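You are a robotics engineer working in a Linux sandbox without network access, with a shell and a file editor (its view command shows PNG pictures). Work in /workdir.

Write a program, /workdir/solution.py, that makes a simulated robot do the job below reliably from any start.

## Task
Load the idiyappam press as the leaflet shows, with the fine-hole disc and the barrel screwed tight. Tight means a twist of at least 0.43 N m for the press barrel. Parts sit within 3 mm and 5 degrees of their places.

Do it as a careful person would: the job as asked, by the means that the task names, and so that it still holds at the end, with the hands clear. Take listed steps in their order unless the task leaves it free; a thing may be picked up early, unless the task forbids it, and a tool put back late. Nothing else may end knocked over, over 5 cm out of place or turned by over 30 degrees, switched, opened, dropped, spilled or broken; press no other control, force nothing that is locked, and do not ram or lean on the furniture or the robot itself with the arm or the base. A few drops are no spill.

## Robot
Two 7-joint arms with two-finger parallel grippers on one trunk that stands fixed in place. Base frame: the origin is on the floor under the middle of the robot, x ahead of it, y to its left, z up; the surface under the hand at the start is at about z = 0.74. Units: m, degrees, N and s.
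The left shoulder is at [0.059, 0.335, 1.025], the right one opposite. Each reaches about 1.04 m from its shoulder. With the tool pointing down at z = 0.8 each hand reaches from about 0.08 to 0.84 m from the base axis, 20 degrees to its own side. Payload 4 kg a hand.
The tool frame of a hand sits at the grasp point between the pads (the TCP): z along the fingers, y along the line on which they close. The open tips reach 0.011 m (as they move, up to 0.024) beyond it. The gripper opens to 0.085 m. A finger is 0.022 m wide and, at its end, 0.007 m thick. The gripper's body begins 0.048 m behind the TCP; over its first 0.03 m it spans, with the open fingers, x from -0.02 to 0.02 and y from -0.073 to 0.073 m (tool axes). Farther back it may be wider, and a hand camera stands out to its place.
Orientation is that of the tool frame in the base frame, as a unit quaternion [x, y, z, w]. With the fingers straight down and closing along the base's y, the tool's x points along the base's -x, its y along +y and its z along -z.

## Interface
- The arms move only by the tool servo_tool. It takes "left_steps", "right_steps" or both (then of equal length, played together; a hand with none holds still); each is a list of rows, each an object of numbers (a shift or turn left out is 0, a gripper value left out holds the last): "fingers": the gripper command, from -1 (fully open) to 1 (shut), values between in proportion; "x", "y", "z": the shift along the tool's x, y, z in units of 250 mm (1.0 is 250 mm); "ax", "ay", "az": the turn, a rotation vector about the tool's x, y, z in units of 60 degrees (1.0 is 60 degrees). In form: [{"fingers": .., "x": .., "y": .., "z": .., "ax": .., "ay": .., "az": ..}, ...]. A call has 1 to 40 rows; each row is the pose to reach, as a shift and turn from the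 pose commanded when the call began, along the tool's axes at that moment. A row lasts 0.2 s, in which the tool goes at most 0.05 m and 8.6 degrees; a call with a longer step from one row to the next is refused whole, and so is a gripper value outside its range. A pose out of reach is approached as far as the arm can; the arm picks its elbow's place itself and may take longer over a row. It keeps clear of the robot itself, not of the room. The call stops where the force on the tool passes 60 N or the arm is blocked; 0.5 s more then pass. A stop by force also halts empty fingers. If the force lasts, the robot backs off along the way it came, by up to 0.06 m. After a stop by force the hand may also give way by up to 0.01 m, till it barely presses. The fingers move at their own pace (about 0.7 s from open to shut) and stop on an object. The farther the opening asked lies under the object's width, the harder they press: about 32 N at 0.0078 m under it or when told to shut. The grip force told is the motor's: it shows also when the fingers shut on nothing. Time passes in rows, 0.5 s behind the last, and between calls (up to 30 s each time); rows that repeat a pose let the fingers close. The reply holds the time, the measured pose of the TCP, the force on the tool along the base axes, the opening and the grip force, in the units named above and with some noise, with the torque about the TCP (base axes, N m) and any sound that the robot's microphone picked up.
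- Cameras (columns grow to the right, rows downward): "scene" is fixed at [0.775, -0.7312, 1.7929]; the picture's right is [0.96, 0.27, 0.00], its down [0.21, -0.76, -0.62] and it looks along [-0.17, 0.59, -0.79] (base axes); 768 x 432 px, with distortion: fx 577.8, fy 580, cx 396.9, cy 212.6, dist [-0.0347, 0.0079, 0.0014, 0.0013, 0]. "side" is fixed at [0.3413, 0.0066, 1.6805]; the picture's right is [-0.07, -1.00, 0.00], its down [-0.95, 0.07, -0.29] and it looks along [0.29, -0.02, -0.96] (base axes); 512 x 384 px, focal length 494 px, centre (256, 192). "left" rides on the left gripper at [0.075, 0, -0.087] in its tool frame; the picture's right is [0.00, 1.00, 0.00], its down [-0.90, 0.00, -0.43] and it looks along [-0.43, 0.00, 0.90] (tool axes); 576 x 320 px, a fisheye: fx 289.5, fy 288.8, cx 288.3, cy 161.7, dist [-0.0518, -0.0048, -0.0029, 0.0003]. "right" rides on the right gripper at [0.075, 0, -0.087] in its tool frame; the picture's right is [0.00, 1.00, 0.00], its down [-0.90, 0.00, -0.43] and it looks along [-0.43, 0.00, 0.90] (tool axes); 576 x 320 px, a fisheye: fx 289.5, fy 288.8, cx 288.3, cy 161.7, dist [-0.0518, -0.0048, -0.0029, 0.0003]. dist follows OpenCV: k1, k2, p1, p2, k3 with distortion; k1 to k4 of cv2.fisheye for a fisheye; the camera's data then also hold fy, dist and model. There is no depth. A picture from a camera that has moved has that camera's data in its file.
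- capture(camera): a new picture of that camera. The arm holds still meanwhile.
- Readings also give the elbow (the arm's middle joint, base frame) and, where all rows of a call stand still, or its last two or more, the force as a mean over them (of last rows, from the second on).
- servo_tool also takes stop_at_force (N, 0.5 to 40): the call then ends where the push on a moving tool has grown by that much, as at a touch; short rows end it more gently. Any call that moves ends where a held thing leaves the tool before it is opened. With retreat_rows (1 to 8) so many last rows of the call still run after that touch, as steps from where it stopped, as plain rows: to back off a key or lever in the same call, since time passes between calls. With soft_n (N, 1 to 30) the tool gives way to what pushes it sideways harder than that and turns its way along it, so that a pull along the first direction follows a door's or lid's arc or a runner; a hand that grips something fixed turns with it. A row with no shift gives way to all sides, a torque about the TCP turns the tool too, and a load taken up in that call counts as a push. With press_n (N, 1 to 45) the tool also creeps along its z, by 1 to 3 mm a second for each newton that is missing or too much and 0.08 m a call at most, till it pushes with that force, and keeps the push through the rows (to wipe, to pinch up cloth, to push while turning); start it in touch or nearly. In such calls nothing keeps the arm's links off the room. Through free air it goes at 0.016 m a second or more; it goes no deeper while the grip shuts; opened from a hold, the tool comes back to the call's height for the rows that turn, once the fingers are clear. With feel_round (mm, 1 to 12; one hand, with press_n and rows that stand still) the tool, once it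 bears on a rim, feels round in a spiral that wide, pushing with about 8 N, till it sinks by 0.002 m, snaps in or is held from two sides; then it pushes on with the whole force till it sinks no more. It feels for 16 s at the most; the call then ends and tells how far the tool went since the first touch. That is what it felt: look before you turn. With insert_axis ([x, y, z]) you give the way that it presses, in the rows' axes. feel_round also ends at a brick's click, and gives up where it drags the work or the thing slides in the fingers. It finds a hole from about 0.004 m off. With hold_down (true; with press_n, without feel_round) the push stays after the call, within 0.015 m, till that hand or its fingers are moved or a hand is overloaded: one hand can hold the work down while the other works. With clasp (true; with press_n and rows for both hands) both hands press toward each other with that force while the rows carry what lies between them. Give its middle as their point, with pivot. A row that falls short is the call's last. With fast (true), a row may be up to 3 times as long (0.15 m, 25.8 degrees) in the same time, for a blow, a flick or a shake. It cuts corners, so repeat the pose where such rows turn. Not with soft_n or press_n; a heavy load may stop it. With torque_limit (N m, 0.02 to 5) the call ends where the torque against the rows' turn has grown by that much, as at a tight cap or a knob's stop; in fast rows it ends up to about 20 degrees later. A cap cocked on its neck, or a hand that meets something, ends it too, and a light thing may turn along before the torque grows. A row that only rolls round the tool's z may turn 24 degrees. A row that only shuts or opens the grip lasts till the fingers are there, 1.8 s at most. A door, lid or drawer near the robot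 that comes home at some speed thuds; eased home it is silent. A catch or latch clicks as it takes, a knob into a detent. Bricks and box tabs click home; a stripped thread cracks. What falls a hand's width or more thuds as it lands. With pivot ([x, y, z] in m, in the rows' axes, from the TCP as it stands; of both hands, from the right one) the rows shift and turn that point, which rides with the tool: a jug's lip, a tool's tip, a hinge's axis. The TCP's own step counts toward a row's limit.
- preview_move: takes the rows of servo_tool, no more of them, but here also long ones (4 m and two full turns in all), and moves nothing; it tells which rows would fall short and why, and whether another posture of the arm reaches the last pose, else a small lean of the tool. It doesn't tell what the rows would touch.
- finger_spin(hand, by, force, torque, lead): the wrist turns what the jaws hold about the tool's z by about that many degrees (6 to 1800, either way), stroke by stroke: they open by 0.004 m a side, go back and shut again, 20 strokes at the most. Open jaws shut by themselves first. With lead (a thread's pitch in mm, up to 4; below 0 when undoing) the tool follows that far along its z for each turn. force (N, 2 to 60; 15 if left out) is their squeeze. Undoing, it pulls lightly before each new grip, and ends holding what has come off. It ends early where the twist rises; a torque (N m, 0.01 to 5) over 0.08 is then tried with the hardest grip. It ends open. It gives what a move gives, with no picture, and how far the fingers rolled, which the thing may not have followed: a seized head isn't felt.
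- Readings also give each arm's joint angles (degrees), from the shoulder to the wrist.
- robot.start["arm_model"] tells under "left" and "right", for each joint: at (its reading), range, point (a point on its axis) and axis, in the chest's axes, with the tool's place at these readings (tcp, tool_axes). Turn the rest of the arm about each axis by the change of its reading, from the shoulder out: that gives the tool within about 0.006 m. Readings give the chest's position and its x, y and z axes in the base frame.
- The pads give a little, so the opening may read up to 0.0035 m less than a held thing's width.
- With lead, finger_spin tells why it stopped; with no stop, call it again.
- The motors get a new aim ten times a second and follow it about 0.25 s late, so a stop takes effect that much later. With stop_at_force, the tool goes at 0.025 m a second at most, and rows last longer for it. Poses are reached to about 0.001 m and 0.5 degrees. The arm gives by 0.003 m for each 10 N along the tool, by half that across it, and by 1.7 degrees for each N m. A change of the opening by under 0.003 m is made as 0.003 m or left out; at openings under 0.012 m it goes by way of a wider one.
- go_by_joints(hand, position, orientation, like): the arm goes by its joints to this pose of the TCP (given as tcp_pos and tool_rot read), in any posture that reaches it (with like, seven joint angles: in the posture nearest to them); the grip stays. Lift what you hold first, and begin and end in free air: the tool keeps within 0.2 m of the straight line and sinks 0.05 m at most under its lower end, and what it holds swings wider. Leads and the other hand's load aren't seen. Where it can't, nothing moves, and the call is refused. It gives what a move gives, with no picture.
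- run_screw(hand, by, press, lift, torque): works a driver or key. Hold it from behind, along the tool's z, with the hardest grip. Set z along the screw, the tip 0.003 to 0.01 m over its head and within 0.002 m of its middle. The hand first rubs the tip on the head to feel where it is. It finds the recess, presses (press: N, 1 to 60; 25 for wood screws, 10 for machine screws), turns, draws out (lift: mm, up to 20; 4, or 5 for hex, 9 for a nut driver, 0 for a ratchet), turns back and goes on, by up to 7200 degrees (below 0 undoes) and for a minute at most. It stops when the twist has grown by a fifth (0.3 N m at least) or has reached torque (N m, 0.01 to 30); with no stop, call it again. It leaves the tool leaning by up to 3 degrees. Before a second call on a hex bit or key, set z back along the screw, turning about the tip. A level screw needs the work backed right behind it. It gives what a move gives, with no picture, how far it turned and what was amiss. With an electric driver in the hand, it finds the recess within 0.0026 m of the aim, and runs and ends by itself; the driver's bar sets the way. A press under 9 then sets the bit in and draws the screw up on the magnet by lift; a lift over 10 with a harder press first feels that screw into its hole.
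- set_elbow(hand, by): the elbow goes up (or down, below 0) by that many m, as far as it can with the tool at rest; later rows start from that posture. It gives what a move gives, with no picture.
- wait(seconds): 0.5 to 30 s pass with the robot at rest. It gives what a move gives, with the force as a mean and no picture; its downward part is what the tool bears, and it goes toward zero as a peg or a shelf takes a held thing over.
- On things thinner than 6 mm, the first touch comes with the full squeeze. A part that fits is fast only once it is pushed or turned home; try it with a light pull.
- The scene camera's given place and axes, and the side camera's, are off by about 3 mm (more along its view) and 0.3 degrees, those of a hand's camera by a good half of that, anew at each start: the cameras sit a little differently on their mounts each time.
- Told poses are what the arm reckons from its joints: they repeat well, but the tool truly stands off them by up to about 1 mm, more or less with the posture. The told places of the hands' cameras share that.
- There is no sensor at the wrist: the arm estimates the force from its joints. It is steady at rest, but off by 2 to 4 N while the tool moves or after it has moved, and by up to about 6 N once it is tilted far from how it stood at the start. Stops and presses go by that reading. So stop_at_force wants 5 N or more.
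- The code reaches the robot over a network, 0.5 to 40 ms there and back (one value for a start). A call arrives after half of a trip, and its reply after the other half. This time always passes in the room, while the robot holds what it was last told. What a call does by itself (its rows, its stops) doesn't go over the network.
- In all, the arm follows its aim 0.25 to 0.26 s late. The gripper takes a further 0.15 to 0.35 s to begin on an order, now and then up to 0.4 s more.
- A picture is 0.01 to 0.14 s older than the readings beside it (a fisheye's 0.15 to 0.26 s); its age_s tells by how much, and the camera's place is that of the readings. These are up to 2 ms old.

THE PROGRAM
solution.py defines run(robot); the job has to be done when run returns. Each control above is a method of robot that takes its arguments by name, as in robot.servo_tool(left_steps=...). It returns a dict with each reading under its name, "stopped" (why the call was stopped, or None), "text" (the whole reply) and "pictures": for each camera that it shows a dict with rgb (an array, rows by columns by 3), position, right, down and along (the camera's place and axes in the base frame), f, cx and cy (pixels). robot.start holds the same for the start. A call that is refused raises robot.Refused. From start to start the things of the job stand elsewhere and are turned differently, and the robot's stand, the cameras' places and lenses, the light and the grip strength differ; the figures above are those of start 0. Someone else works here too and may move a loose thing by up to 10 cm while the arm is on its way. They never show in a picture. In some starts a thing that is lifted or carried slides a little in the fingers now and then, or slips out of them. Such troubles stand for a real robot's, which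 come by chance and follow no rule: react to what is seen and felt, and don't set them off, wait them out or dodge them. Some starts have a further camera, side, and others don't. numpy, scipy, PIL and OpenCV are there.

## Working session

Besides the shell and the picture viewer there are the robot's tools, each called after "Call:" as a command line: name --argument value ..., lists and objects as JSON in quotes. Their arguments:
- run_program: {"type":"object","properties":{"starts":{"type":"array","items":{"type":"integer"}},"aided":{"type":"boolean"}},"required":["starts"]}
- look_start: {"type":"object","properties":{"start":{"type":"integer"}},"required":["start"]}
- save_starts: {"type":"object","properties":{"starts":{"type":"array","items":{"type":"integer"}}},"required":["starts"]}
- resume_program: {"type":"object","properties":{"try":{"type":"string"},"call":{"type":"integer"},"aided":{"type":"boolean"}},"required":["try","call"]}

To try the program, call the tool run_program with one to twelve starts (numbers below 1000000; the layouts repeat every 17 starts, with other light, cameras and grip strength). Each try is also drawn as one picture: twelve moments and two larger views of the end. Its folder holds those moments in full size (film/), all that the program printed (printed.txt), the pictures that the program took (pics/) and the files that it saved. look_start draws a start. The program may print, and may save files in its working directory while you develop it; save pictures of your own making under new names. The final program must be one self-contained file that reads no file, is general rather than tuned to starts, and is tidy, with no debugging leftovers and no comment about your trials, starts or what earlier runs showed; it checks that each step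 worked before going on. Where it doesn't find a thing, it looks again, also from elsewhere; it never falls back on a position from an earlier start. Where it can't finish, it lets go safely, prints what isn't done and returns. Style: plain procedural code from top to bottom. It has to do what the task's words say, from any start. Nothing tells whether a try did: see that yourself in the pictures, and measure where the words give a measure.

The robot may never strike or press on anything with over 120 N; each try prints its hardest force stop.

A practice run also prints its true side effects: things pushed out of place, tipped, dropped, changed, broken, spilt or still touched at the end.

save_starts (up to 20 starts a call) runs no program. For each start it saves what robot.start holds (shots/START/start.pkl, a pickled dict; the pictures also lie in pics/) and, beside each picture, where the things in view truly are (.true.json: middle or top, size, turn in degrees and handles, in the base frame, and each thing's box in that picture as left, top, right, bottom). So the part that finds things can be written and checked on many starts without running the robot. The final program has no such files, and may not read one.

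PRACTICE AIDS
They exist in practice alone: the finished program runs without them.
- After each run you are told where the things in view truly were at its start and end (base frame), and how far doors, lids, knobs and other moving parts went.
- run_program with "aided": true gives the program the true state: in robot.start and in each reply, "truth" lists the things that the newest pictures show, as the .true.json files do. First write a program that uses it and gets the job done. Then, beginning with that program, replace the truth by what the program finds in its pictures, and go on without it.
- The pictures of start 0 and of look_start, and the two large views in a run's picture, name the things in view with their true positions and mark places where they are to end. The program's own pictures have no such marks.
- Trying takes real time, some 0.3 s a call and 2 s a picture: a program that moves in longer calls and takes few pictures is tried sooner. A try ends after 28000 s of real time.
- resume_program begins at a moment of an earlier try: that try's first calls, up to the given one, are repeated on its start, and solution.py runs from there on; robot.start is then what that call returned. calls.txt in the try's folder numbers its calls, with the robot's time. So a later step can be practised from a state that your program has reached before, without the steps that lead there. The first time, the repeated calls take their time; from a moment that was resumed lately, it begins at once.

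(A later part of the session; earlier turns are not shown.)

```bash
cd /workdir; sed -n 1,420p dev/src/job.py
```

```text
# ---------------------------------------------------------------- finding the parts

STANDING = np.eye(3)
FLOORS = {'ring': (TABLE,), 'disc': (0.756, 0.742), 'barrel': (0.743,), 'dough': (0.743,), 'plunger': (0.743,), 'press': (0.747,)}
SURVEY = ((0.50, 0.12, 1.00), (0.63, 0.22, 1.04), (0.55, 0.28, 1.08), (0.60, 0.12, 1.10))
SEEN = 0.68


def look(hand):
    picture = dict(now['robot'].capture(camera=hand)['pictures'][hand])
    tool = measured(hand)
    picture['axes'] = np.array([picture['right'], picture['down'], picture['along']], float).T
    picture['position'] = picture['position'] + axes_of(tool) @ now['mount'][hand]
    if hand not in now['table colour']:
        strip = np.stack(np.meshgrid(np.linspace(0.42, 0.47, 8), np.linspace(-0.1, 0.2, 30) * SIDE[hand], [TABLE]), -1)
        u, v = (w.round().astype(int).ravel() for w in project(picture, strip))
        height, width = picture['rgb'].shape[:2]
        now['table colour'][hand] = np.median(picture['rgb'][v.clip(0, height - 1), u.clip(0, width - 1)], 0)
    return prepare(picture, now['table colour'][hand], tool, float(reading(hand, 'finger_gap')))


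def standing(part):
    return [(floor + SHAPE[part]['height'] / 2, STANDING) for floor in FLOORS[part]]


def recognise(pictures, part, reach, stances=None, rise=0.003):
    """Update the part's place from the pictures; tell whether it was seen within reach of its last place."""
    last_centre, last_axes = now['place'][part]
    twist = 5 if 'handle' in SHAPE[part] else 0
    best = None
    for _, centre, axes in search(pictures, part, stances or [(last_centre[2], last_axes)], last_centre, reach)[:6]:
        centre, axes = fit(pictures, part, centre, axes, slack((0.01, 0.01, rise), (0, 0, twist)))
        score = match(pictures, part, centre, axes)
        if score < SEEN:
            continue
        if part == 'disc':
            if any(np.linalg.norm((centre - spare)[:2]) < 0.015 for spare in now['spares']) and reach > 0.05:
                continue
            score = np.mean([fine_holes(picture, centre, axes) for picture in pictures])
            if score < 0.17 and reach < 0.05:
                continue
        if best is None or score > best[0]:
            best = score, centre, axes
    if best:
        now['place'][part] = best[1:]
        now['pictures'] = pictures
    return best is not None


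def survey():
    middle = np.array([0.6, 0.0, TABLE])
    pictures, missing = [], ['ring', 'disc', 'barrel', 'dough', 'plunger']
    for x, y, z in SURVEY:
        for hand in SIDE:
            move(hand, pose_of((x, y * SIDE[hand]), z, 0), gap=OPEN)
            pictures.append(look(hand))
        if len(pictures) < 4:
            continue
        for part in list(missing):
            now['place'][part] = middle, STANDING
            if recognise(pictures[-4:], part, 0.45, standing(part)[:1]):
                missing.remove(part)
        if not missing:
            break
    if missing:
        raise RuntimeError('not found: ' + ', '.join(missing))
    disc = now['place']['disc'][0]
    now['spares'] = [centre for score, centre, _ in search(pictures[-4:], 'disc', standing('disc')[:1], disc, 0.25)
                     if score > 0.85 and np.linalg.norm(centre - disc) > 0.03]
    return pictures[:2]


def hunt(hand, part):
    """Look round the part's last place from several sides."""
    last = now['place'][part][0]
    pictures = []
    for dx, dy, z, reach in ((0.02, 0.0, 0.97, 0), (-0.02, 0.06, 1.0, 0.14), (0.04, -0.06, 1.02, 0.2),
                             (-0.08, 0.0, 1.05, 0.3), (0.0, 0.12, 1.08, 0.4), (0.0, -0.12, 1.08, 0.4)):
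        xy = np.clip(last[0] + dx, 0.45, 0.66), last[1] + dy
        travel(hand, pose_of(xy, z, 10 * SIDE[hand]))
        pictures = pictures[-1:] + [look(hand)]
        if reach and recognise(pictures, part, reach, standing(part)):
            return
    raise RuntimeError(f'the {part} is not to be found')


def view(hand, part, yaw, gap=None, aside=0.0):
    """Take a picture from where the camera looks nearly straight down on the part."""
    centre = now['place'][part][0]
    z = max(0.885, centre[2] + SHAPE[part]['height'] / 2 + 0.05)
    travel(hand, pose_of(centre[:2] + 0.035 * heading(yaw) + aside * heading(yaw + 90), z, yaw), gap)
    return look(hand)


def find(hand, part, yaw=None, gap=None):
    for _ in range(4):
        picture = view(hand, part, grasp_pose(hand, part)[3] if yaw is None else yaw, gap)
        if recognise([picture], part, 0.015):
            return picture
        hunt(hand, part)
    raise RuntimeError(f'the {part} cannot be made out')


def calibrate(hand, yaws):
    """Work out how the hand's camera sits on its mount from views of the ring out of opposite directions."""
    for _ in range(3):
        find(hand, 'ring', yaws[0], OPEN)
        centre = now['place']['ring'][0] * [1, 1, 0] + (TABLE + 0.011) * UP
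        rows, places = [], []
        for yaw, aside in ((yaws[0], 0.06), (yaws[0], -0.06), (yaws[1], 0.06), (yaws[1], -0.06)):
            travel(hand, pose_of(centre[:2] + 0.03 * heading(yaw) + aside * heading(yaw + 90), 0.83, yaw), height=0.83)
            picture = look(hand)
            seen = fit([picture], 'ring', centre, STANDING, slack((0.01, 0.01, 0)), (8, 6, 4, 3, 2, 1.5, 1.2, 1.2))[0]
            sight = seen - picture['position']
            onto_table = np.eye(3)[:2] - np.outer(sight[:2] / sight[2], UP)
            rows.append(np.hstack([np.eye(2), -onto_table @ axes_of(measured(hand))]))
            places.append(seen[:2])
        solution = np.linalg.lstsq(np.vstack(rows), np.concatenate(places), rcond=None)[0]
        misfit = np.abs(np.vstack(rows) @ solution - np.concatenate(places)).max()
        if misfit < 0.001:
            now['mount'][hand] = now['mount'][hand] + solution[2:]
            now['place']['ring'] = np.r_[solution[:2], centre[2]], STANDING
            return
    raise RuntimeError(f'the {hand} camera cannot be checked')


# ---------------------------------------------------------------- keeping clear of things

GRIP = {
    'ring': dict(depth=-0.0015, open=OPEN, shut=0.0, width=0.058, yaw=30, hand=None),
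    'disc': dict(depth=-0.0165, open=0.070, shut=0.044, width=0.049, yaw=80, hand='left'),
    'barrel': dict(depth=0.017, open=0.080, shut=0.0, width=0.050, yaw=60, hand='left'),
    'dough': dict(depth=-0.001, open=0.045, shut=None, width=0.034, yaw=30, hand='right'),
    'plunger': dict(depth=0.017, open=0.075, shut=0.0, width=0.042, yaw=60, hand='right'),
}
HANDLE_OFFSET = 32
YAW_RANGE = 290
CARRY_HEIGHT = 0.764


def surface(part, centre, axes):
    shape = SHAPE[part]
    heights = np.linspace(-0.5, 0.5, 2 + int(shape['height'] / 0.02)) * shape['height']
    points = [circle(shape['side'], z, 16) for z in heights]
    if 'handle' in shape:
        points += [circle(0.006, x, 4)[:, ::-1] + shape['handle'] * UP for x in np.linspace(-0.075, 0.075, 16)]
    return centre + np.vstack(points) @ axes.T


def obstacles(*left_out):
    clouds = [surface(part, *place) for part, place in now['place'].items() if part not in left_out]
    return np.vstack(clouds + [surface('disc', spare, STANDING) for spare in now['spares']] + [np.zeros((1, 3))])


def room(pose, gap, points, held=None):
    """Least distance of the points from the hand coming down to this pose, and from the part that it carries."""
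    x, y, z = ((points - pose[:3]) @ axes_of(pose)).T
    y, tip = np.abs(y), tip_length(gap)
    boxes = ((0.0, 0.011, gap / 2 + 0.012, tip), (0.0, 0.02, gap / 2 + 0.033, tip - 0.042),
             (0.0, 0.022, 0.064 + gap / 9, -0.048), (0.03, 0.07, 0.04, -0.065))
    least = min(np.linalg.norm(np.maximum([np.abs(x - middle) - half_x, y - half_y, z - end], 0), axis=0).min()
                for middle, half_x, half_y, end in boxes)
    if held:
        offset, frame = now['held']
        x, y, z = ((points - pose[:3] - axes_of(pose) @ offset) @ axes_of(pose) @ frame).T
        least = min(least, np.hypot(x, y).min() - SHAPE[held]['side'])
        if 'handle' in SHAPE[held]:
            beyond = [np.abs(x) - 0.075, np.abs(y) - 0.006, SHAPE[held]['handle'] - 0.03 - z]
            least = min(least, np.linalg.norm(np.maximum(beyond, 0), axis=0).min())
    return least


def grasp_pose(hand, part, near_yaw=None):
    centre, axes = now['place'][part]
    grip = GRIP[part]
    wanted = grip['yaw'] * SIDE[hand] if near_yaw is None else near_yaw
    if 'handle' in SHAPE[part]:
        yaws = bearing(axes[:2, 0]) + np.add.outer(np.arange(-540, 541, 180), [-HANDLE_OFFSET, HANDLE_OFFSET]).ravel()
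    else:
        yaws = wanted + np.arange(-180, 181, 10)
    poses = [in_reach(hand, pose_of(centre, centre[2] + SHAPE[part]['height'] / 2 - grip['depth'], yaw))
             for yaw in yaws if 0 <= yaw * SIDE[hand] <= YAW_RANGE]
    points = obstacles(part)
    weight = 0.00005 if near_yaw is None else 0.0002
    return max(poses, key=lambda pose: min(room(pose, grip['open'], points), 0.018) - weight * abs(pose[3] - wanted))


def travel(hand, goal, gap=None, height=0.885):
    """Go up, across and down to the goal."""
    start = now['aim'][hand]
    if 'plunger' in now['loaded']:
        height = max(height, 0.95)
    if start[2] < height - 0.002:
        move(hand, in_reach(hand, pose_of(start, height, start[3])))
    tuck_elbow(hand)
    for _ in range(3):
        turn = goal[3] - now['aim'][hand][3]
        if abs(turn) > 60 and not np.any(now['aim'][hand][4:].round()):
            glide(hand, shifted(hand, dyaw=np.clip(turn, -120, 120)), spin=110)
            tuck_elbow(hand)
    if goal[2] < height:
        glide(hand, in_reach(hand, pose_of(goal, height, goal[3])), gap=gap)
    move(hand, in_reach(hand, goal), gap=gap)


def park(hand):
    travel(hand, pose_of((0.42, 0.32 * SIDE[hand]), 0.98, 30 * SIDE[hand]))


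def hand_for(part):
    y = now['place'][part][0][1]
    hand = GRIP[part]['hand']
    if hand is None or y * SIDE[hand] < -0.12:
        hand = 'left' if y > 0 else 'right'
    other = 'right' if hand == 'left' else 'left'
    if now['aim'][other][1] * SIDE[other] < 0.31 or now['aim'][other][0] > 0.43:
        park(other)
    return hand


# ---------------------------------------------------------------- picking and carrying

def set_dough_gap(hand):
    """Set the fingers a little under the dough's width, so that they slide on to it without squeezing."""
    wanted = order = GRIP['dough']['width']
    for _ in range(10):
        fingers(hand, wanted + 0.011)
        gap = fingers(hand, order)
        if abs(gap - wanted) < 0.00045 and abs(fingers(hand, gap + 0.001) - gap) < 0.0003:
            return True
        order += np.clip(0.6 * (wanted - gap), -0.001, 0.001)
    return False


def close_on(hand, part, pose):
    grip = GRIP[part]
    if part == 'dough':
        if not set_dough_gap(hand):
            return False
        glide(hand, pose, 0.012, stop_at_force=13)
        return measured(hand)[2] < pose[2] + 0.008
    if not move(hand, pose, stop_at_force=8):
        return False
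    return abs(fingers(hand, grip['shut']) - grip['width']) < 0.003


def pick(hand, part):
    grip = GRIP[part]
    for _ in range(5):
        above = find(hand, part, gap=grip['open'])
        pose = grasp_pose(hand, part)
        top = now['place'][part][0][2] + SHAPE[part]['height'] / 2
        hover = in_reach(hand, pose_of(pose, top + 0.033, pose[3]))
        travel(hand, hover, grip['open'])
        if not recognise([above, look(hand)], part, 0.008):
            continue
        pose = grasp_pose(hand, part, pose[3])
        move(hand, in_reach(hand, pose_of(pose, top + 0.03, pose[3])))
        if close_on(hand, part, pose):
            centre, axes = now['place'][part]
            tool = measured(hand)
            offset, frame = axes_of(tool).T @ (centre - tool[:3]), axes_of(tool).T @ axes
            frame = Rotation.from_rotvec([np.arctan2(frame[1, 2], -frame[2, 2]), 0, 0]).inv().as_matrix() @ frame
            now['grip'] = now['held'] = offset * [1, 0, 1], frame
            if still_held(hand, part):
                return
        release(hand, grip['open'])
    raise RuntimeError(f'the {part} cannot be picked up')


def still_held(hand, part):
    """Measure how the part now sits in the fingers; tell whether it can be carried on."""
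    picture, tool = look(hand), measured(hand)
    frame = axes_of(tool)
    offset, turn = now['grip']
    long = SHAPE[part]['height'] > 0.05
    trials = [(slide, tip, twist) for slide in np.arange(0, 0.04 if long else 0.005, 0.002)
              for tip in (np.arange(-30, 31, 3) if long else [0])
              for twist in ((-8, -4, 0, 4, 8) if 'handle' in SHAPE[part] else [0])]
    slides, tips, twists = np.array(trials, float).T
    tipped = Rotation.from_rotvec(np.outer(tips, [0, 1, 0]), degrees=True).as_matrix()
    centres = tool[:3] + (tipped @ (offset + np.outer(slides, UP))[..., None])[..., 0] @ frame.T
    all_axes = frame @ tipped @ turn @ turned(twists)
    best = np.argmax(match([picture], part, centres, all_axes) - 2 * slides - 0.004 * (abs(tips) + abs(twists)))
    give = (0.5, 2, 3) if 'handle' in SHAPE[part] else (0.3, 1, 0)
    centre, axes = fit([picture], part, centres[best], all_axes[best], slack((0.002, 0.002, 0.002), give, frame), (3, 2, 1.5, 1.2, 1.2, 1.2))
    score = match([picture], part, centre, axes)
    now['pictures'] = [picture]
    if score < 0.55 or reading(hand, 'finger_gap') < GRIP[part]['width'] - 0.003:
        now['held'] = None
        return False
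    now['held'] = frame.T @ (centre - tool[:3]), frame.T @ axes
    now['place'][part] = centre, axes
    return now['held'][0][2] - offset[2] < 0.011 and now['held'][1][:, 2] @ turn[:, 2] > np.cos(np.radians(9))


def foot_of(part):
    centre, axes = now['place'][part]
    return centre - axes[:, 2] * SHAPE[part]['height'] / 2


def holding_pose(hand, part, xy, z, yaw):
    """The hand's pose that sets the held part upright with its foot at this place."""
    offset, frame = now['held']
    axis = axes_of(pose_of(xy, z, yaw)) @ frame[:, 2]
    lean = np.degrees(np.arctan2(axis[:2], axis[2]))
    pose = pose_of(xy, z, yaw, lean if np.linalg.norm(lean) > 0.7 else (0, 0))
    pose[:3] -= axes_of(pose) @ (offset - frame[:, 2] * SHAPE[part]['height'] / 2)
    return in_reach(hand, pose)


def route(hand, part, xy, z, yaw):
    """Waypoints (x, y, yaw) for the foot of the held part that lead round the other things."""
    start, goal = np.r_[foot_of(part)[:2], now['aim'][hand][3]], np.r_[xy, yaw]
    points, step = obstacles(part), 0.03 if SHAPE[part]['height'] > 0.05 else 0.06
    below = holding_pose(hand, part, xy, z, yaw)[2]
    shifts = sorted(((dx, dy) for dx in np.arange(-5, 6) * 0.03 for dy in np.arange(-5, 6) * 0.03), key=np.linalg.norm)
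    best = None
    for shift in shifts:
        via = (start + goal) / 2 + np.r_[shift, 0]
        lengths = np.linalg.norm((via - start)[:2]), np.linalg.norm((goal - via)[:2])
        if not 0.38 < via[0] < 0.76 or (best and sum(lengths) > best[0]):
            continue
        paths = [np.vstack([np.linspace(a, b, 1 + max(1, int(np.ceil(length / size))))[1:]
                            for a, b, length in ((start, via, lengths[0]), (via, goal, lengths[1]))]) for size in (0.01, step)]
        cramp = sum(max(0, 0.015 - room(pose_of(p, below, p[2]), GRIP[part]['width'], points, part)) for p in paths[0])
        if best is None or sum(lengths) + 10 * cramp < best[0]:
            best = sum(lengths) + 10 * cramp, paths[1]
    return best[1] if best else [goal]


def shift_held(hand, part, xy, z, yaw, speed=0.08):
    for _ in range(3):
        arrived = move(hand, holding_pose(hand, part, xy, z, yaw), speed)
        if not still_held(hand, part):
            return False
        if arrived:
            return True
    return False


def carry(hand, part, xy, yaw):
    """Carry the part low over the table, looking at it on the way."""
    z = CARRY_HEIGHT + (0.004 if part == 'disc' else 0)
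    if foot_of(part)[2] < z + 0.03:
        if not shift_held(hand, part, foot_of(part)[:2], z, now['aim'][hand][3], 0.04):
            return False
    else:
        z = foot_of(part)[2]
    return all(shift_held(hand, part, point[:2], z, point[2]) for point in route(hand, part, xy, z, yaw))


def lower(hand, part, xy, z, speed=0.01):
    """Lower the held part until it touches or its foot is at z; give the height that the foot has come to."""
    goal = holding_pose(hand, part, xy, z, now['aim'][hand][3])
    for _ in range(2):
        before = reading(hand, 'contact_force')[2]
        if glide(hand, goal, speed, stop_at_force=5) or reading(hand, 'contact_force')[2] > before + 3:
            break
    return z + measured(hand)[2] - goal[2]


def release(hand, gap, rise=0.045):
    fingers(hand, gap)
    now['held'] = None
    move(hand, in_reach(hand, shifted(hand, rise)), 0.06)


def put_down(hand, part):
    """After a slip: stand the part down where it is, if the fingers still have it."""
    if now['held']:
        foot = foot_of(part)
        move(hand, holding_pose(hand, part, foot[:2], foot[2] + 0.002, now['aim'][hand][3]), 0.03)
        z = lower(hand, part, foot[:2], TABLE - 0.002, 0.02)
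        now['place'][part] = np.r_[foot[:2], z + SHAPE[part]['height'] / 2], turned(bearing(now['place'][part][1][:2, 0]))
    else:
        now['place'][part] = np.r_[now['aim'][hand][:2], standing(part)[-1][0]], turned(bearing(now['place'][part][1][:2, 0]))
    release(hand, GRIP[part]['width'] + 0.016)


def bring_over(hand, part, target):
    """Bring the held part's foot just over the target's mouth."""
    for _ in range(3):
        centre, axes = now['place'][target]
        mouth = centre[2] + SHAPE[target]['height'] / 2 + (0.011 if part == 'disc' else 0.008)
        yaw = yaw_over(hand, part, target)
        beside = centre[:2] + (0.105 if target == 'press' else 0.085) * heading(yaw)
        if not (carry(hand, part, beside, yaw) and shift_held(hand, part, beside, mouth, yaw)):
            return False
        held = now['held']
        if not shift_held(hand, part, centre[:2] + 0.055 * heading(yaw), mouth, yaw):
            return False
        if recognise(now['pictures'], target, 0.012, rise=0.0):
            return move(hand, holding_pose(hand, part, now['place'][target][0], mouth, yaw_over(hand, part, target)), 0.05)
        hunt(hand, target)
        if not still_held(hand, part):
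            return False
    return False


def yaw_over(hand, part, target):
    if part != 'plunger':
        return GRIP[part]['yaw'] * SIDE[hand]
    own = bearing((DOWN @ now['held'][1])[:2, 0])
    return nearest(bearing(now['place'][target][1][:2, 0]) - own, 90 * SIDE[hand], 180)


# ---------------------------------------------------------------- the steps of the leaflet

def choose_spot(pictures):
    """A bare piece of the table that both hands reach well."""
    def bare(xy):
        ground = np.r_[xy, 0] + np.vstack([circle(radius, TABLE, 24) for radius in (0.02, 0.04, 0.06, 0.08)])
        values = np.array([colours_at(picture, ground) for picture in pictures])
        other = (np.abs(values[..., GOLD]) > 0.25) | (np.abs(values[..., WHITE]) > 0.35)
        return -np.mean(np.any(other & (values[..., CLEAR] > 0.5), 0)) - 2 * abs(xy[1])
    return max((np.array([0.45, y]) for y in np.linspace(-0.04, 0.04, 9)), key=bare)
```

```bash
cd /workdir; sed -n 421,900p dev/src/job.py; cat dev/src/hooks2.py
```

```text
def set_ring(spot):
    for _ in range(6):
        hand = hand_for('ring')
        pick(hand, 'ring')
        if carry(hand, 'ring', spot, now['aim'][hand][3]):
            lower(hand, 'ring', spot, TABLE - 0.003)
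            now['place']['ring'] = np.r_[spot, TABLE + 0.011], STANDING
            release(hand, OPEN)
        else:
            put_down(hand, 'ring')
        find(hand, 'ring', now['aim'][hand][3])
        if np.linalg.norm(now['place']['ring'][0][:2] - spot) < 0.012:
            return
    raise RuntimeError('the ring is not at the work place')


def disc_in_ring(hand):
    picture = find(hand, 'ring', GRIP['disc']['yaw'] * SIDE[hand])
    seat = now['place']['ring'][0] * [1, 1, 0] + (TABLE + 0.005) * UP
    covered = np.median(colours_at(picture, seat + circle(0.01, 0, 24))[..., GOLD]) > 0.4
    return covered and fine_holes(picture, seat, STANDING) > 0.15


def load_disc():
    for _ in range(7):
        hand = hand_for('disc')
        pick(hand, 'disc')
        if bring_over(hand, 'disc', 'ring'):
            lower(hand, 'disc', now['place']['ring'][0], TABLE + 0.02, 0.005)
            glide(hand, shifted(hand, 0.001))
            release(hand, 0.056, 0.02)
        else:
            put_down(hand, 'disc')
        if np.linalg.norm((now['aim'][hand][:2] - now['place']['ring'][0][:2])) < 0.06 and disc_in_ring(hand):
            del now['place']['disc']
            return
    raise RuntimeError('the disc is not in the ring')


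def set_barrel():
    for _ in range(7):
        hand = hand_for('barrel')
        pick(hand, 'barrel')
        if insert(hand, 'barrel', 'ring', TABLE + 0.006, TABLE + 0.016):
            centre = np.r_[now['place']['ring'][0][:2], TABLE + 0.0595]
            now['place']['press'] = centre, turned(bearing((axes_of(now['aim'][hand]) @ now['held'][1])[:2, 0]))
            del now['place']['barrel'], now['place']['ring']
            release(hand, 0.07)
            return
        put_down(hand, 'barrel')
    raise RuntimeError('the barrel is not in the ring')


def insert(hand, part, target, deepest, deep_enough):
    """Lower the held part into the target; where it lands on the rim, measure again and try a little aside."""
    for attempt in range(4):
        if not bring_over(hand, part, target):
            return False
        above = now['aim'][hand].copy()
        for aside in [np.zeros(3)] + list(circle(0.0015, 0, 6) * (1 + attempt / 2)):
            xy = now['place'][target][0][:2] + aside[:2]
            move(hand, above + np.r_[aside, 0, 0, 0], 0.03)
            z = lower(hand, part, xy, deepest)
            if z < deep_enough:
                return True
            move(hand, pose_of(now['aim'][hand], above[2], above[3], above[4:]), 0.03)
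            if not attempt:
                break
    return False


def regrip_barrel(near_yaw, depth):
    for _ in range(3):
        yaw = nearest(bearing(now['place']['press'][1][:2, 0]) - HANDLE_OFFSET, near_yaw, 180)
        travel('left', pose_of(now['place']['press'][0], 0.88, yaw), 0.07, height=0.88)
        if not recognise([look('left')], 'press', 0.015, rise=0.0):
            hunt('left', 'press')
            continue
        centre, axes = now['place']['press']
        yaw = nearest(bearing(axes[:2, 0]) - HANDLE_OFFSET, yaw, 180)
        move('left', pose_of(centre, 0.87, yaw))
        if move('left', pose_of(centre, centre[2] + 0.0475 - depth, yaw), stop_at_force=10):
            if abs(fingers('left', 0) - GRIP['barrel']['width']) < 0.003:
                return
        release('left', 0.07)
    raise RuntimeError('the barrel cannot be gripped for screwing')


def let_go_of_barrel(z):
    fingers('left', 0.066)
    tool = now['aim']['left'] = measured('left')
    now['place']['press'] = np.r_[tool[:2], z], turned(tool[3] + HANDLE_OFFSET)
    move('left', pose_of(tool, 0.88, tool[3]), 0.1)


def run_down(most):
    """Turn the barrel down its thread, pressing so that the table holds the ring, until it sinks no more."""
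    heights = []
    for _ in range(most):
        regrip_barrel(200, 0.026)
        start = now['aim']['left'][3]
        glide('left', shifted('left', dyaw=90 - start), spin=60, press_n=20)
        height = measured('left')[2]
        let_go_of_barrel(np.clip(height - 0.017, TABLE + 0.0535, TABLE + 0.06))
        if start > 240:
            heights.append(height)
        if len(heights) > 2 and heights[-2] - heights[-1] < 0.0004 and height < 0.813:
            return


def tighten():
    """Hold the ring with the right hand and turn the barrel with the left; give the twist reached."""
    regrip_barrel(200, 0.019)
    glide('left', shifted('left', dyaw=265 - now['aim']['left'][3]))
    ring, way = measured('left')[:2], heading(80)
    approach = [pose_of((0.44, -0.2), 0.93, -100), pose_of(ring - 0.09 * way, 0.80, -100, 65 * way),
                pose_of(ring - 0.05 * way, 0.763, -100, 65 * way)]
    travel('right', approach[0], OPEN)
    move('right', approach[1])
    move('right', approach[2], 0.05)
    twist = 0.0
    if move('right', pose_of(ring - 0.005 * way, 0.762, -100, 65 * way), stop_at_force=10) and fingers('right', 0) > 0.054:
        rest(1.0)
        base = reading('left', 'moment')[2], reading('right', 'moment')[2]
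        for _ in range(15):
            play('left', [shifted('left', dyaw=-2.0)] * 3)
            twist = max(twist, min(reading('left', 'moment')[2] - base[0], base[1] - reading('right', 'moment')[2]))
            if twist > 0.75:
                break
        glide('left', shifted('left', dyaw=2.5 * twist))
    let_go_of_barrel(TABLE + 0.0535)
    move('left', shifted('left', 0.04))
    fingers('right', OPEN)
    for pose, speed in zip(approach[::-1], (0.05, 0.1, 0.0)):
        if speed:
            move('right', pose, speed)
    park('left')
    move('right', approach[0])
    return twist


def screw_barrel():
    hand_for_screwing = 'left'
    if now['aim']['right'][1] > -0.31:
        park('right')
    for strokes in (10, 3, 3):
        run_down(strokes)
        if tighten() > 0.6:
            return
        park('right')
    raise RuntimeError('the barrel is not tight')


def load_dough():
    for _ in range(7):
        hand = hand_for('dough')
        pick(hand, 'dough')
        if insert(hand, 'dough', 'press', TABLE + 0.0735 + 0.0, TABLE + 0.09):
            release(hand, 0.044)
            del now['place']['dough']
            return
        put_down(hand, 'dough')
    raise RuntimeError('the dough is not in the barrel')


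def load_plunger():
    for _ in range(7):
        hand = hand_for('plunger')
        pick(hand, 'plunger')
        if insert(hand, 'plunger', 'press', TABLE + 0.0595, TABLE + 0.07):
            now['place']['plunger'] = np.r_[now['place']['press'][0][:2], TABLE + 0.109], now['place']['press'][1]
            now['loaded'].append('plunger')
            release(hand, 0.06, 0.06)
            find(hand, 'plunger', now['aim'][hand][3])
            return hand
        put_down(hand, 'plunger')
    raise RuntimeError('the plunger is not in the barrel')


def job():
    for hand in SIDE:
        take_posture(hand, pose_of((0.52, 0.17 * SIDE[hand]), 1.0, 0))
    set_ring(choose_spot(survey()))
    park('left')
    calibrate('right', (-210, -30))
    park('right')
    calibrate('left', (260, 80))
    load_disc()
    set_barrel()
    screw_barrel()
    load_dough()
    park(load_plunger())


def run(robot):
    now.update(robot=robot, reply=robot.start, place={}, spares=[], loaded=[], held=None, mount={hand: np.zeros(3) for hand in SIDE})
    now['table colour'] = {}
    try:
        job()
    except RuntimeError as reason:
        print('Not done:', reason)

# ---------------------------------------------------------------- development hooks
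import pickle, sys, traceback
np.set_printoptions(suppress=True, linewidth=250, precision=4)
DATA, TRUTH, FULL = [], {}, []
NAMES = {'press ring': 'ring', 'fine-hole disc': 'disc', 'press barrel': 'barrel', 'dough roll': 'dough', 'press plunger': 'plunger'}
_play, _look, _run, _print = play, look, run, print
def _log(loud, *a):
    FULL.append(' '.join(map(str, a)))
    if loud: _print(*a)
def print(*a): _log(True, *a)
def _truth(r):
    out = {NAMES.get(t['name'], t['name']): t for t in r.get('truth') or []}
    TRUTH.update(out); return out
def _stack(n=2):
    f = sys._getframe(n); out = []
    while f and f.f_code.co_name not in ('job', 'run'):
        if f.f_code.co_name not in ('glide', 'move', '<genexpr>', 'g'): out.append(f.f_code.co_name)
        f = f.f_back
    return '<'.join(out[:4])
def play(hand, poses, gap=None, **options):
    ok = _play(hand, poses, gap, **options)
    r = now['reply']; _truth(r); m = measured(hand)
    snd = [l for l in r['text'].split('\n') if l and not l.startswith(('clock', 'left_', 'right_', 'chest', 'left joints', 'right joints', 'stopped', 'hardest press', 'stops so far'))]
    _log(bool(snd) or bool(r['stopped'] and 'as was asked' not in r['stopped']), '  %6.1f' % r['clock'], hand[0].upper(), _stack(), poses[-1][:3], np.round(poses[-1][3:], 1), 'err', np.round((m - poses[-1])[:3] * 1000, 1), np.round((m - poses[-1])[3:], 1),
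          'gap', r[hand + '_finger_gap'], r[hand + '_grip_force'], 'F', r[hand + '_contact_force'], 'Mz', r[hand + '_moment'][2], 'E', np.round(r[hand + '_elbow'], 2), np.round(r[hand + '_joint angles']).astype(int), options or '', ('STOP ' + r['stopped'][:110]) if r['stopped'] else '', snd or '')
    return ok
class _Robot:
    def __init__(self, robot): self.robot = robot; self.calls = 0
    def __getattr__(self, name):
        a = getattr(self.robot, name)
        if not callable(a): return a
        def g(**kw):
            r = a(**kw); self.calls += 1; self.last = _truth(r); return r
        return g
def look(hand):
    pic = _look(hand)
    d = {k: v for k, v in pic.items() if k not in ('rgb', 'colours')}
    d['png'] = cv2.imencode('.png', np.ascontiguousarray(pic['rgb'][:, :, ::-1]))[1]
    d.update(truth=now['robot'].last, all_truth=dict(TRUTH), hand=hand, tag=_stack(), pose=measured(hand), gap=float(reading(hand, 'finger_gap')), clock=now['reply']['clock'],
             T=now['table colour'][hand], mount=now['mount'][hand], grip=now.get('grip'), call=now['robot'].calls, state=pickle.dumps({k: v for k, v in now.items() if k not in ('robot', 'reply', 'pictures')}))
    DATA.append(d); _log(False, 'PIC', len(DATA) - 1, 'call', now['robot'].calls, d['tag'])
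    return pic
def _err(part, centre, axes, hand=None):
    t = TRUTH.get('barrel' if part == 'press' else part)
    tilt = np.degrees(np.arccos(min(1, axes[2, 2])))
    if not t: return '%s yaw %.1f tilt %.1f' % (centre, bearing(axes[:2, 0]), tilt)
    h = SHAPE[part]['height'] / 2
    return '%s err %s foot err %s yaw err %.1f tilt %.1f/%s' % (centre, np.round((centre - t['centre']) * 1000, 1), np.round((centre - axes[:, 2] * h - t['centre'])[:2] * 1000, 1), nearest(bearing(axes[:2, 0]) - t['yaw'], 0, 180) * ('handle' in SHAPE[part]), tilt, t['tilt'])
_still_held, _recognise, _lower, _calibrate, _let_go = still_held, recognise, lower, calibrate, let_go_of_barrel
def still_held(hand, part):
    ok = _still_held(hand, part)
    if now['held']:
        c, a = now['place'][part]
        _log(not ok, 'HELD', len(DATA) - 1, part, ok, _err(part, c, a), 'm %.2f' % match(now['pictures'], part, c, a), 'off', np.round(now['held'][0] * 1000, 1))
    else:
        _log(True, 'LOST', len(DATA) - 1, part, 'gap', reading(hand, 'finger_gap'), {k: TRUTH.get(part, {}).get(k) for k in ('centre', 'tilt')})
    return ok
def recognise(pictures, part, reach, *a, **k):
    ok = _recognise(pictures, part, reach, *a, **k)
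    c, ax = now['place'][part]
    _log(False, 'SEEN' if ok else 'UNSEEN', len(DATA) - 1, part, reach, _err(part, c, ax), 'm %.2f' % match(pictures, part, c, ax), _stack())
    return ok
def lower(hand, part, *a, **k):
    z = _lower(hand, part, *a, **k); _log(False, 'LOWERED', part, round(z, 4)); return z
def calibrate(hand, *a):
    _calibrate(hand, *a); _log(False, 'CALIBRATE', hand, now['mount'][hand] * 1000, _err('ring', *now['place']['ring']))
_tighten = tighten
def tighten(*a):
    t = _tighten(*a); _log(True, 'TWIST', np.round(t, 2)); return t
def _loud(f):
    def g(*a, **k):
        _log(True, '%6.1f' % now['reply']['clock'], 'call', now['robot'].calls, f.__name__, *[x for x in a if isinstance(x, str)], 'from', _stack())
        return f(*a, **k)
    return g
hunt, put_down = _loud(hunt), _loud(put_down)
for _n in ('stand_up', 'pick_flat', 'settle_disc', 'line_up'):
    if _n in globals(): globals()[_n] = _loud(globals()[_n])
def run(robot):
    _truth(robot.start)
    try:
        (globals().get('experiment') or _run)(_Robot(robot))
    except Exception as e:
        _log(True, traceback.format_exc()[-900:])
    _log(True, 'END %.0f s, %d calls, %d pictures' % (now['reply']['clock'], now['robot'].calls, len(DATA)))
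    open('full.txt', 'w').write('\n'.join(FULL) + '\n')
    pickle.dump(DATA, open('data.pkl', 'wb'))

def resume_state(robot, hands):
    now.update(robot=robot, reply=robot.start, place={}, spares=[], loaded=[], held=None, mount={hand: np.zeros(3) for hand in SIDE})
    now['table colour'] = {}
    for hand, yaw in hands.items():
        now['aim'][hand] = pose_of((0, 0), 0, yaw)
        now['aim'][hand] = measured(hand)
def resume(robot, run, pic):
    now.update(pickle.loads(pickle.load(open('/workdir/runs/%s/data.pkl' % run, 'rb'))[pic]['state']))
    now.update(robot=robot, reply=robot.start, pictures=[])
def truth_now(*parts):
    now['robot'].capture(camera='scene')
    return [(p, TRUTH[p]['centre'], TRUTH[p]['yaw'], TRUTH[p]['tilt']) for p in parts if p in TRUTH]
```

View /workdir/start0/pics/000_side.png

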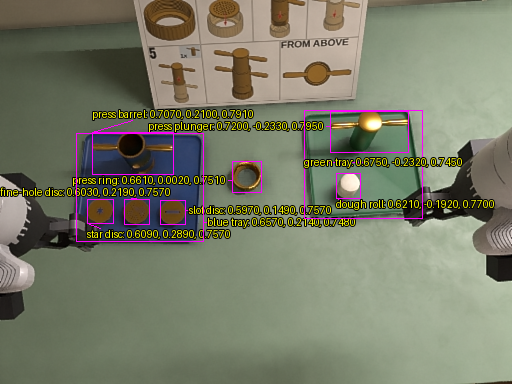

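```bash
cd /workdir; ls runs runs/035 runs/036 runs/037 runs/038 dev shots | head -150; cat dev/src/exp.py; tail -80 solution.py | head -90
```

```text
dev:
base.py
build.sh
cam.py
data.py
dims.py
e1.py
e2.py
e3.py
e4.py
e5.py
e6.py
e7.py
f1.py
f2.py
g1.py
g2.py
kin.py
last.sh
lay.py
mont.py
mounts.pkl
sheet.py
src
vis.py

runs:
002_start0
003_start0
004_start0
005_start0
006_start0
007_start0
008_start0
009_start0
010_start1
011_start0
012_start0
013_start0
014_start0
015_start0
016_start0
017_start1
017_start10
017_start14
017_start2
017_start3
017_start4
018_start10
018_start11
018_start12
018_start13
018_start15
018_start16
018_start21
018_start5
018_start6
018_start7
018_start8
018_start9
019_start0
019_start10
019_start13
019_start21
019_start4
019_start6
020_start13
020_start21
021_start0
021_start10
021_start13
021_start2
021_start21
021_start4
021_start6
022_start0
023_start0
023_start13
023_start21
024_start0
024_start21
025_start0
025_start13
025_start21
026_start0
026_start13
026_start21
027_start21
027_start4
027_start6
028_start0
028_start21
028_start6
029_start10
029_start21
029_start4
029_start6
030_start10
030_start21
030_start4
030_start6
031_start13
031_start21
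031_start4
031_start6
032_start12
032_start13
032_start2
033_start0
033_start7
034_start0
035_start1
035_start12
035_start13
035_start14
035_start16
035_start2
035_start3
035_start4
035_start5
035_start6
035_start8
035_start9
036_start13
037_start13
038_start0
038_start1
038_start16
038_start2
038_start3
038_start4
038_start6
038_start7

shots:
0
1
10
11
12
13
14
15
16
2
3
4
5
6
7
def experiment(robot):
    resume_state(robot, dict(left=0, right=0))
    hand = 'right'
    take_posture('right', pose_of((0.55, -0.17), 1.0, 0))
    def T():
        robot.capture(camera=hand); return np.array(TRUTH['dough']['centre'])
    key = {(561, -189): 0, (559, -142): 1, (603, -259): 2, (603, -190): 3, (667, -180): 4, (564, -140): 5, (621, -192): 6, (564, -188): 7}
    p = T(); k = min(key, key=lambda q: np.linalg.norm(np.array(q) / 1000 - p[:2])); k = key[k]
    for _ in range(3): move(hand, pose_of(T(), 0.835, -30))
    def F(): return reading(hand, 'contact_force')[2]
    if k < 4:
        level = (9, 13, 18, 25)[k]
        fingers(hand, 0.012)
        move(hand, pose_of(T(), 0.823, -30)); f0 = F(); out = []
        for _ in range(30):
            glide(hand, shifted(hand, -0.001), 0.01); out.append('%.1f' % (F() - f0))
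            if F() - f0 > level: break
        rest(1); print('level', level, ' '.join(out), F() - f0, measured(hand)[2], T())
        move(hand, pose_of(T(), 0.85, -30))
        return
    wanted = (0.0343, 0.0337, 0.0331, 0.0324)[k - 4]
    for rep, z in enumerate((0.797, 0.787, 0.787, 0.781, 0.787)):
        xy = T()[:2] + (0.001 * heading(60) if rep == 4 else 0)
        move(hand, pose_of(xy, 0.826, -30), 0.1)
        order = wanted
        for j in range(8):
            fingers(hand, 0.044 + 0.0007 * j); gap = fingers(hand, order)
            if abs(gap - wanted) < 0.0004: break
            order += np.clip(0.5 * (wanted - gap), -0.0005, 0.0005)
        fingers(hand, gap + 0.001)
        f0 = F(); s = 'z%.3f j%d %.1f F' % (z, j, 1000 * reading(hand, 'finger_gap'))
        for h in np.linspace(0.826, z, 9)[2:]:
            glide(hand, pose_of(xy, h, -30), 0.008); s += ' %.0f' % (F() - f0)
        def st(): 
            c = T(); return ' | %.1f:%.1f d%.1f t%s' % (1000 * reading(hand, 'finger_gap'), reading(hand, 'grip_force'), (measured(hand)[2] - c[2]) * 1000, TRUTH['dough']['tilt'])
        s += st()
        glide(hand, pose_of(xy, z + 0.012, -30), 0.03); s += st()
        for _ in range(2): glide(hand, pose_of(xy + [-0.02, 0], z + 0.012, -30), 0.15); glide(hand, pose_of(xy, z + 0.012, -30), 0.15)
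        rest(5); s += st()
        d = measured(hand)[2] - T()[2]
        glide(hand, pose_of(xy, 0.7705 + min(d, 0.045), -30), 0.03)
        fingers(hand, 0.046); move(hand, pose_of(xy, 0.826, -30), 0.1)
        print(s)
def lower(hand, part, *a, **k):
    z = _lower(hand, part, *a, **k); _log(False, 'LOWERED', part, round(z, 4)); return z
def calibrate(hand, *a):
    _calibrate(hand, *a); _log(False, 'CALIBRATE', hand, now['mount'][hand] * 1000, _err('ring', *now['place']['ring']))
_tighten = tighten
def tighten(*a):
    t = _tighten(*a); _log(True, 'TWIST', np.round(t, 2)); return t
def _loud(f):
    def g(*a, **k):
        _log(True, '%6.1f' % now['reply']['clock'], 'call', now['robot'].calls, f.__name__, *[x for x in a if isinstance(x, str)], 'from', _stack())
        return f(*a, **k)
    return g
hunt, put_down = _loud(hunt), _loud(put_down)
for _n in ('stand_up', 'pick_flat', 'settle_disc', 'line_up'):
    if _n in globals(): globals()[_n] = _loud(globals()[_n])
def run(robot):
    _truth(robot.start)
    try:
        (globals().get('experiment') or _run)(_Robot(robot))
    except Exception as e:
        _log(True, traceback.format_exc()[-900:])
    _log(True, 'END %.0f s, %d calls, %d pictures' % (now['reply']['clock'], now['robot'].calls, len(DATA)))
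    open('full.txt', 'w').write('\n'.join(FULL) + '\n')
    pickle.dump(DATA, open('data.pkl', 'wb'))

def resume_state(robot, hands):
    now.update(robot=robot, reply=robot.start, place={}, spares=[], loaded=[], held=None, mount={hand: np.zeros(3) for hand in SIDE})
    now['table colour'] = {}
    for hand, yaw in hands.items():
        now['aim'][hand] = pose_of((0, 0), 0, yaw)
        now['aim'][hand] = measured(hand)
def resume(robot, run, pic):
    now.update(pickle.loads(pickle.load(open('/workdir/runs/%s/data.pkl' % run, 'rb'))[pic]['state']))
    now.update(robot=robot, reply=robot.start, pictures=[])
def truth_now(*parts):
    now['robot'].capture(camera='scene')
    return [(p, TRUTH[p]['centre'], TRUTH[p]['yaw'], TRUTH[p]['tilt']) for p in parts if p in TRUTH]
def experiment(robot):
    resume_state(robot, dict(left=0, right=0))
    hand = 'right'
    take_posture('right', pose_of((0.55, -0.17), 1.0, 0))
    def T():
        robot.capture(camera=hand); return np.array(TRUTH['dough']['centre'])
    key = {(561, -189): 0, (559, -142): 1, (603, -259): 2, (603, -190): 3, (667, -180): 4, (564, -140): 5, (621, -192): 6, (564, -188): 7}
    p = T(); k = min(key, key=lambda q: np.linalg.norm(np.array(q) / 1000 - p[:2])); k = key[k]
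    for _ in range(3): move(hand, pose_of(T(), 0.835, -30))
    def F(): return reading(hand, 'contact_force')[2]
    if k < 4:
        level = (9, 13, 18, 25)[k]
        fingers(hand, 0.012)
        move(hand, pose_of(T(), 0.823, -30)); f0 = F(); out = []
        for _ in range(30):
            glide(hand, shifted(hand, -0.001), 0.01); out.append('%.1f' % (F() - f0))
            if F() - f0 > level: break
        rest(1); print('level', level, ' '.join(out), F() - f0, measured(hand)[2], T())
        move(hand, pose_of(T(), 0.85, -30))
        return
    wanted = (0.0343, 0.0337, 0.0331, 0.0324)[k - 4]
    for rep, z in enumerate((0.797, 0.787, 0.787, 0.781, 0.787)):
        xy = T()[:2] + (0.001 * heading(60) if rep == 4 else 0)
        move(hand, pose_of(xy, 0.826, -30), 0.1)
        order = wanted
        for j in range(8):
            fingers(hand, 0.044 + 0.0007 * j); gap = fingers(hand, order)
            if abs(gap - wanted) < 0.0004: break
            order += np.clip(0.5 * (wanted - gap), -0.0005, 0.0005)
        fingers(hand, gap + 0.001)
        f0 = F(); s = 'z%.3f j%d %.1f F' % (z, j, 1000 * reading(hand, 'finger_gap'))
        for h in np.linspace(0.826, z, 9)[2:]:
            glide(hand, pose_of(xy, h, -30), 0.008); s += ' %.0f' % (F() - f0)
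        def st(): 
            c = T(); return ' | %.1f:%.1f d%.1f t%s' % (1000 * reading(hand, 'finger_gap'), reading(hand, 'grip_force'), (measured(hand)[2] - c[2]) * 1000, TRUTH['dough']['tilt'])
        s += st()
        glide(hand, pose_of(xy, z + 0.012, -30), 0.03); s += st()
        for _ in range(2): glide(hand, pose_of(xy + [-0.02, 0], z + 0.012, -30), 0.15); glide(hand, pose_of(xy, z + 0.012, -30), 0.15)
        rest(5); s += st()
        d = measured(hand)[2] - T()[2]
        glide(hand, pose_of(xy, 0.7705 + min(d, 0.045), -30), 0.03)
        fingers(hand, 0.046); move(hand, pose_of(xy, 0.826, -30), 0.1)
        print(s)ls: cannot access 'runs/035': No such file or directory
ls: cannot access 'runs/036': No such file or directory
ls: cannot access 'runs/037': No such file or directory
ls: cannot access 'runs/038': No such file or directory
```

```bash
cd /workdir; ls runs/037_start13 runs/036_start13 runs/035_start12; cat runs/037_start13/printed.txt | cut -c1-260 | head -70; ls runs/037_start13/*.py 2>/dev/null
```

```text
runs/035_start12:
calls.txt
data.pkl
film
film.png
full.txt
pics
printed.txt
solution.py

runs/036_start13:
calls.txt
data.pkl
film
film.png
full.txt
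pics
printed.txt
solution.py

runs/037_start13:
calls.txt
data.pkl
film
film.png
full.txt
pics
printed.txt
solution.py
start 460.1 [-14.6  12.5 -19.5 106.3   5.   61.9 142.9] [ 0.1441 -0.3579  1.4359] [ 0.4206 -0.3202  0.9797]
high 470.8 [-22.6  33.3   6.4 126.7 113.9 -75.5 -18.5] [ 0.2721 -0.424   1.376 ] [ 0.4098 -0.2091  0.9499]
a 472.6 [-10.3  59.1  -2.3 127.8  85.8 -63.6   7.3] [ 0.4141 -0.4     1.241 ] [ 0.4278 -0.1002  0.8003]
b 474.6 [ -5.1  65.4  -4.5 124.7  77.8 -62.9  11.3] [ 0.4401 -0.369   1.2009] [ 0.4355 -0.0606  0.7629]
c 477.1 [  0.5  65.4  -7.2 123.   71.2 -61.3  10.5] [ 0.442  -0.332   1.2009] [ 0.443  -0.0163  0.7627]
grips 9.2 14.1 [('ring', [0.444, -0.012, 0.751], 156.0, 0), ('barrel', [0.444, -0.012, 0.794], 123.0, 0)] 0.18 -0.21
0.13/-0.22/0.2/49.5/58.1 0.09/-0.15/0.0/49.5/58.1 0.08/-0.13/-0.3/49.1/58.1 0.20/-0.26/-0.3/49.1/58.1 0.46/-0.39/0.5/49.1/58.1 0.44/-0.39/0.6/49.1/58.5 0.27/-0.39/-0.1/49.1/58.5 0.26/-0.31/0.3/49.1/58.9 0.24/-0.16/0.2/49.1/58.9
[('ring', [0.444, -0.012, 0.751], 148.0, 0), ('barrel', [0.444, -0.012, 0.794], 114.0, 0)]
grips 23.3 23.2 [('ring', [0.444, -0.012, 0.751], 149.0, 0), ('barrel', [0.444, -0.012, 0.794], 114.0, 0)] -0.15 0.11
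0.20/-0.36/0.5/49.1/58.9 0.40/-0.43/0.8/49.1/58.9 0.59/-0.64/0.7/49.1/58.9 0.27/-0.40/0.3/49.1/58.9 0.53/-0.55/0.7/49.1/58.9 0.22/-0.35/0.1/49.1/58.5 0.25/-0.39/0.3/49.1/58.1 0.35/-0.45/0.3/49.1/57.7 0.55/-0.58/0.8/49.1/57.7
[('ring', [0.444, -0.013, 0.751], 135.0, 0), ('barrel', [0.444, -0.013, 0.794], 98.0, 0)]
b 514.1 [ -5.   65.2  -4.6 125.1  77.2 -62.8  12. ] [ 0.44   -0.369   1.2021] [ 0.4351 -0.0607  0.7632]
a 515.2 [ -9.8  58.9  -1.6 128.1  85.3 -64.1   7.7] [ 0.414  -0.3961  1.2431] [ 0.4282 -0.1008  0.8002]
high 516.9 [-22.8  33.3   6.4 127.1 113.6 -75.3 -18.4] [ 0.2709 -0.425   1.3761] [ 0.4091 -0.2089  0.9499]
parked 526.5 [-35.7  16.9 -46.7 105.5  13.6  63.5 133.9] [ 0.1509 -0.4051  1.4289] [ 0.4199 -0.3206  0.9798]
END 526 s, 47 calls, 1 pictures
runs/037_start13/solution.py
```

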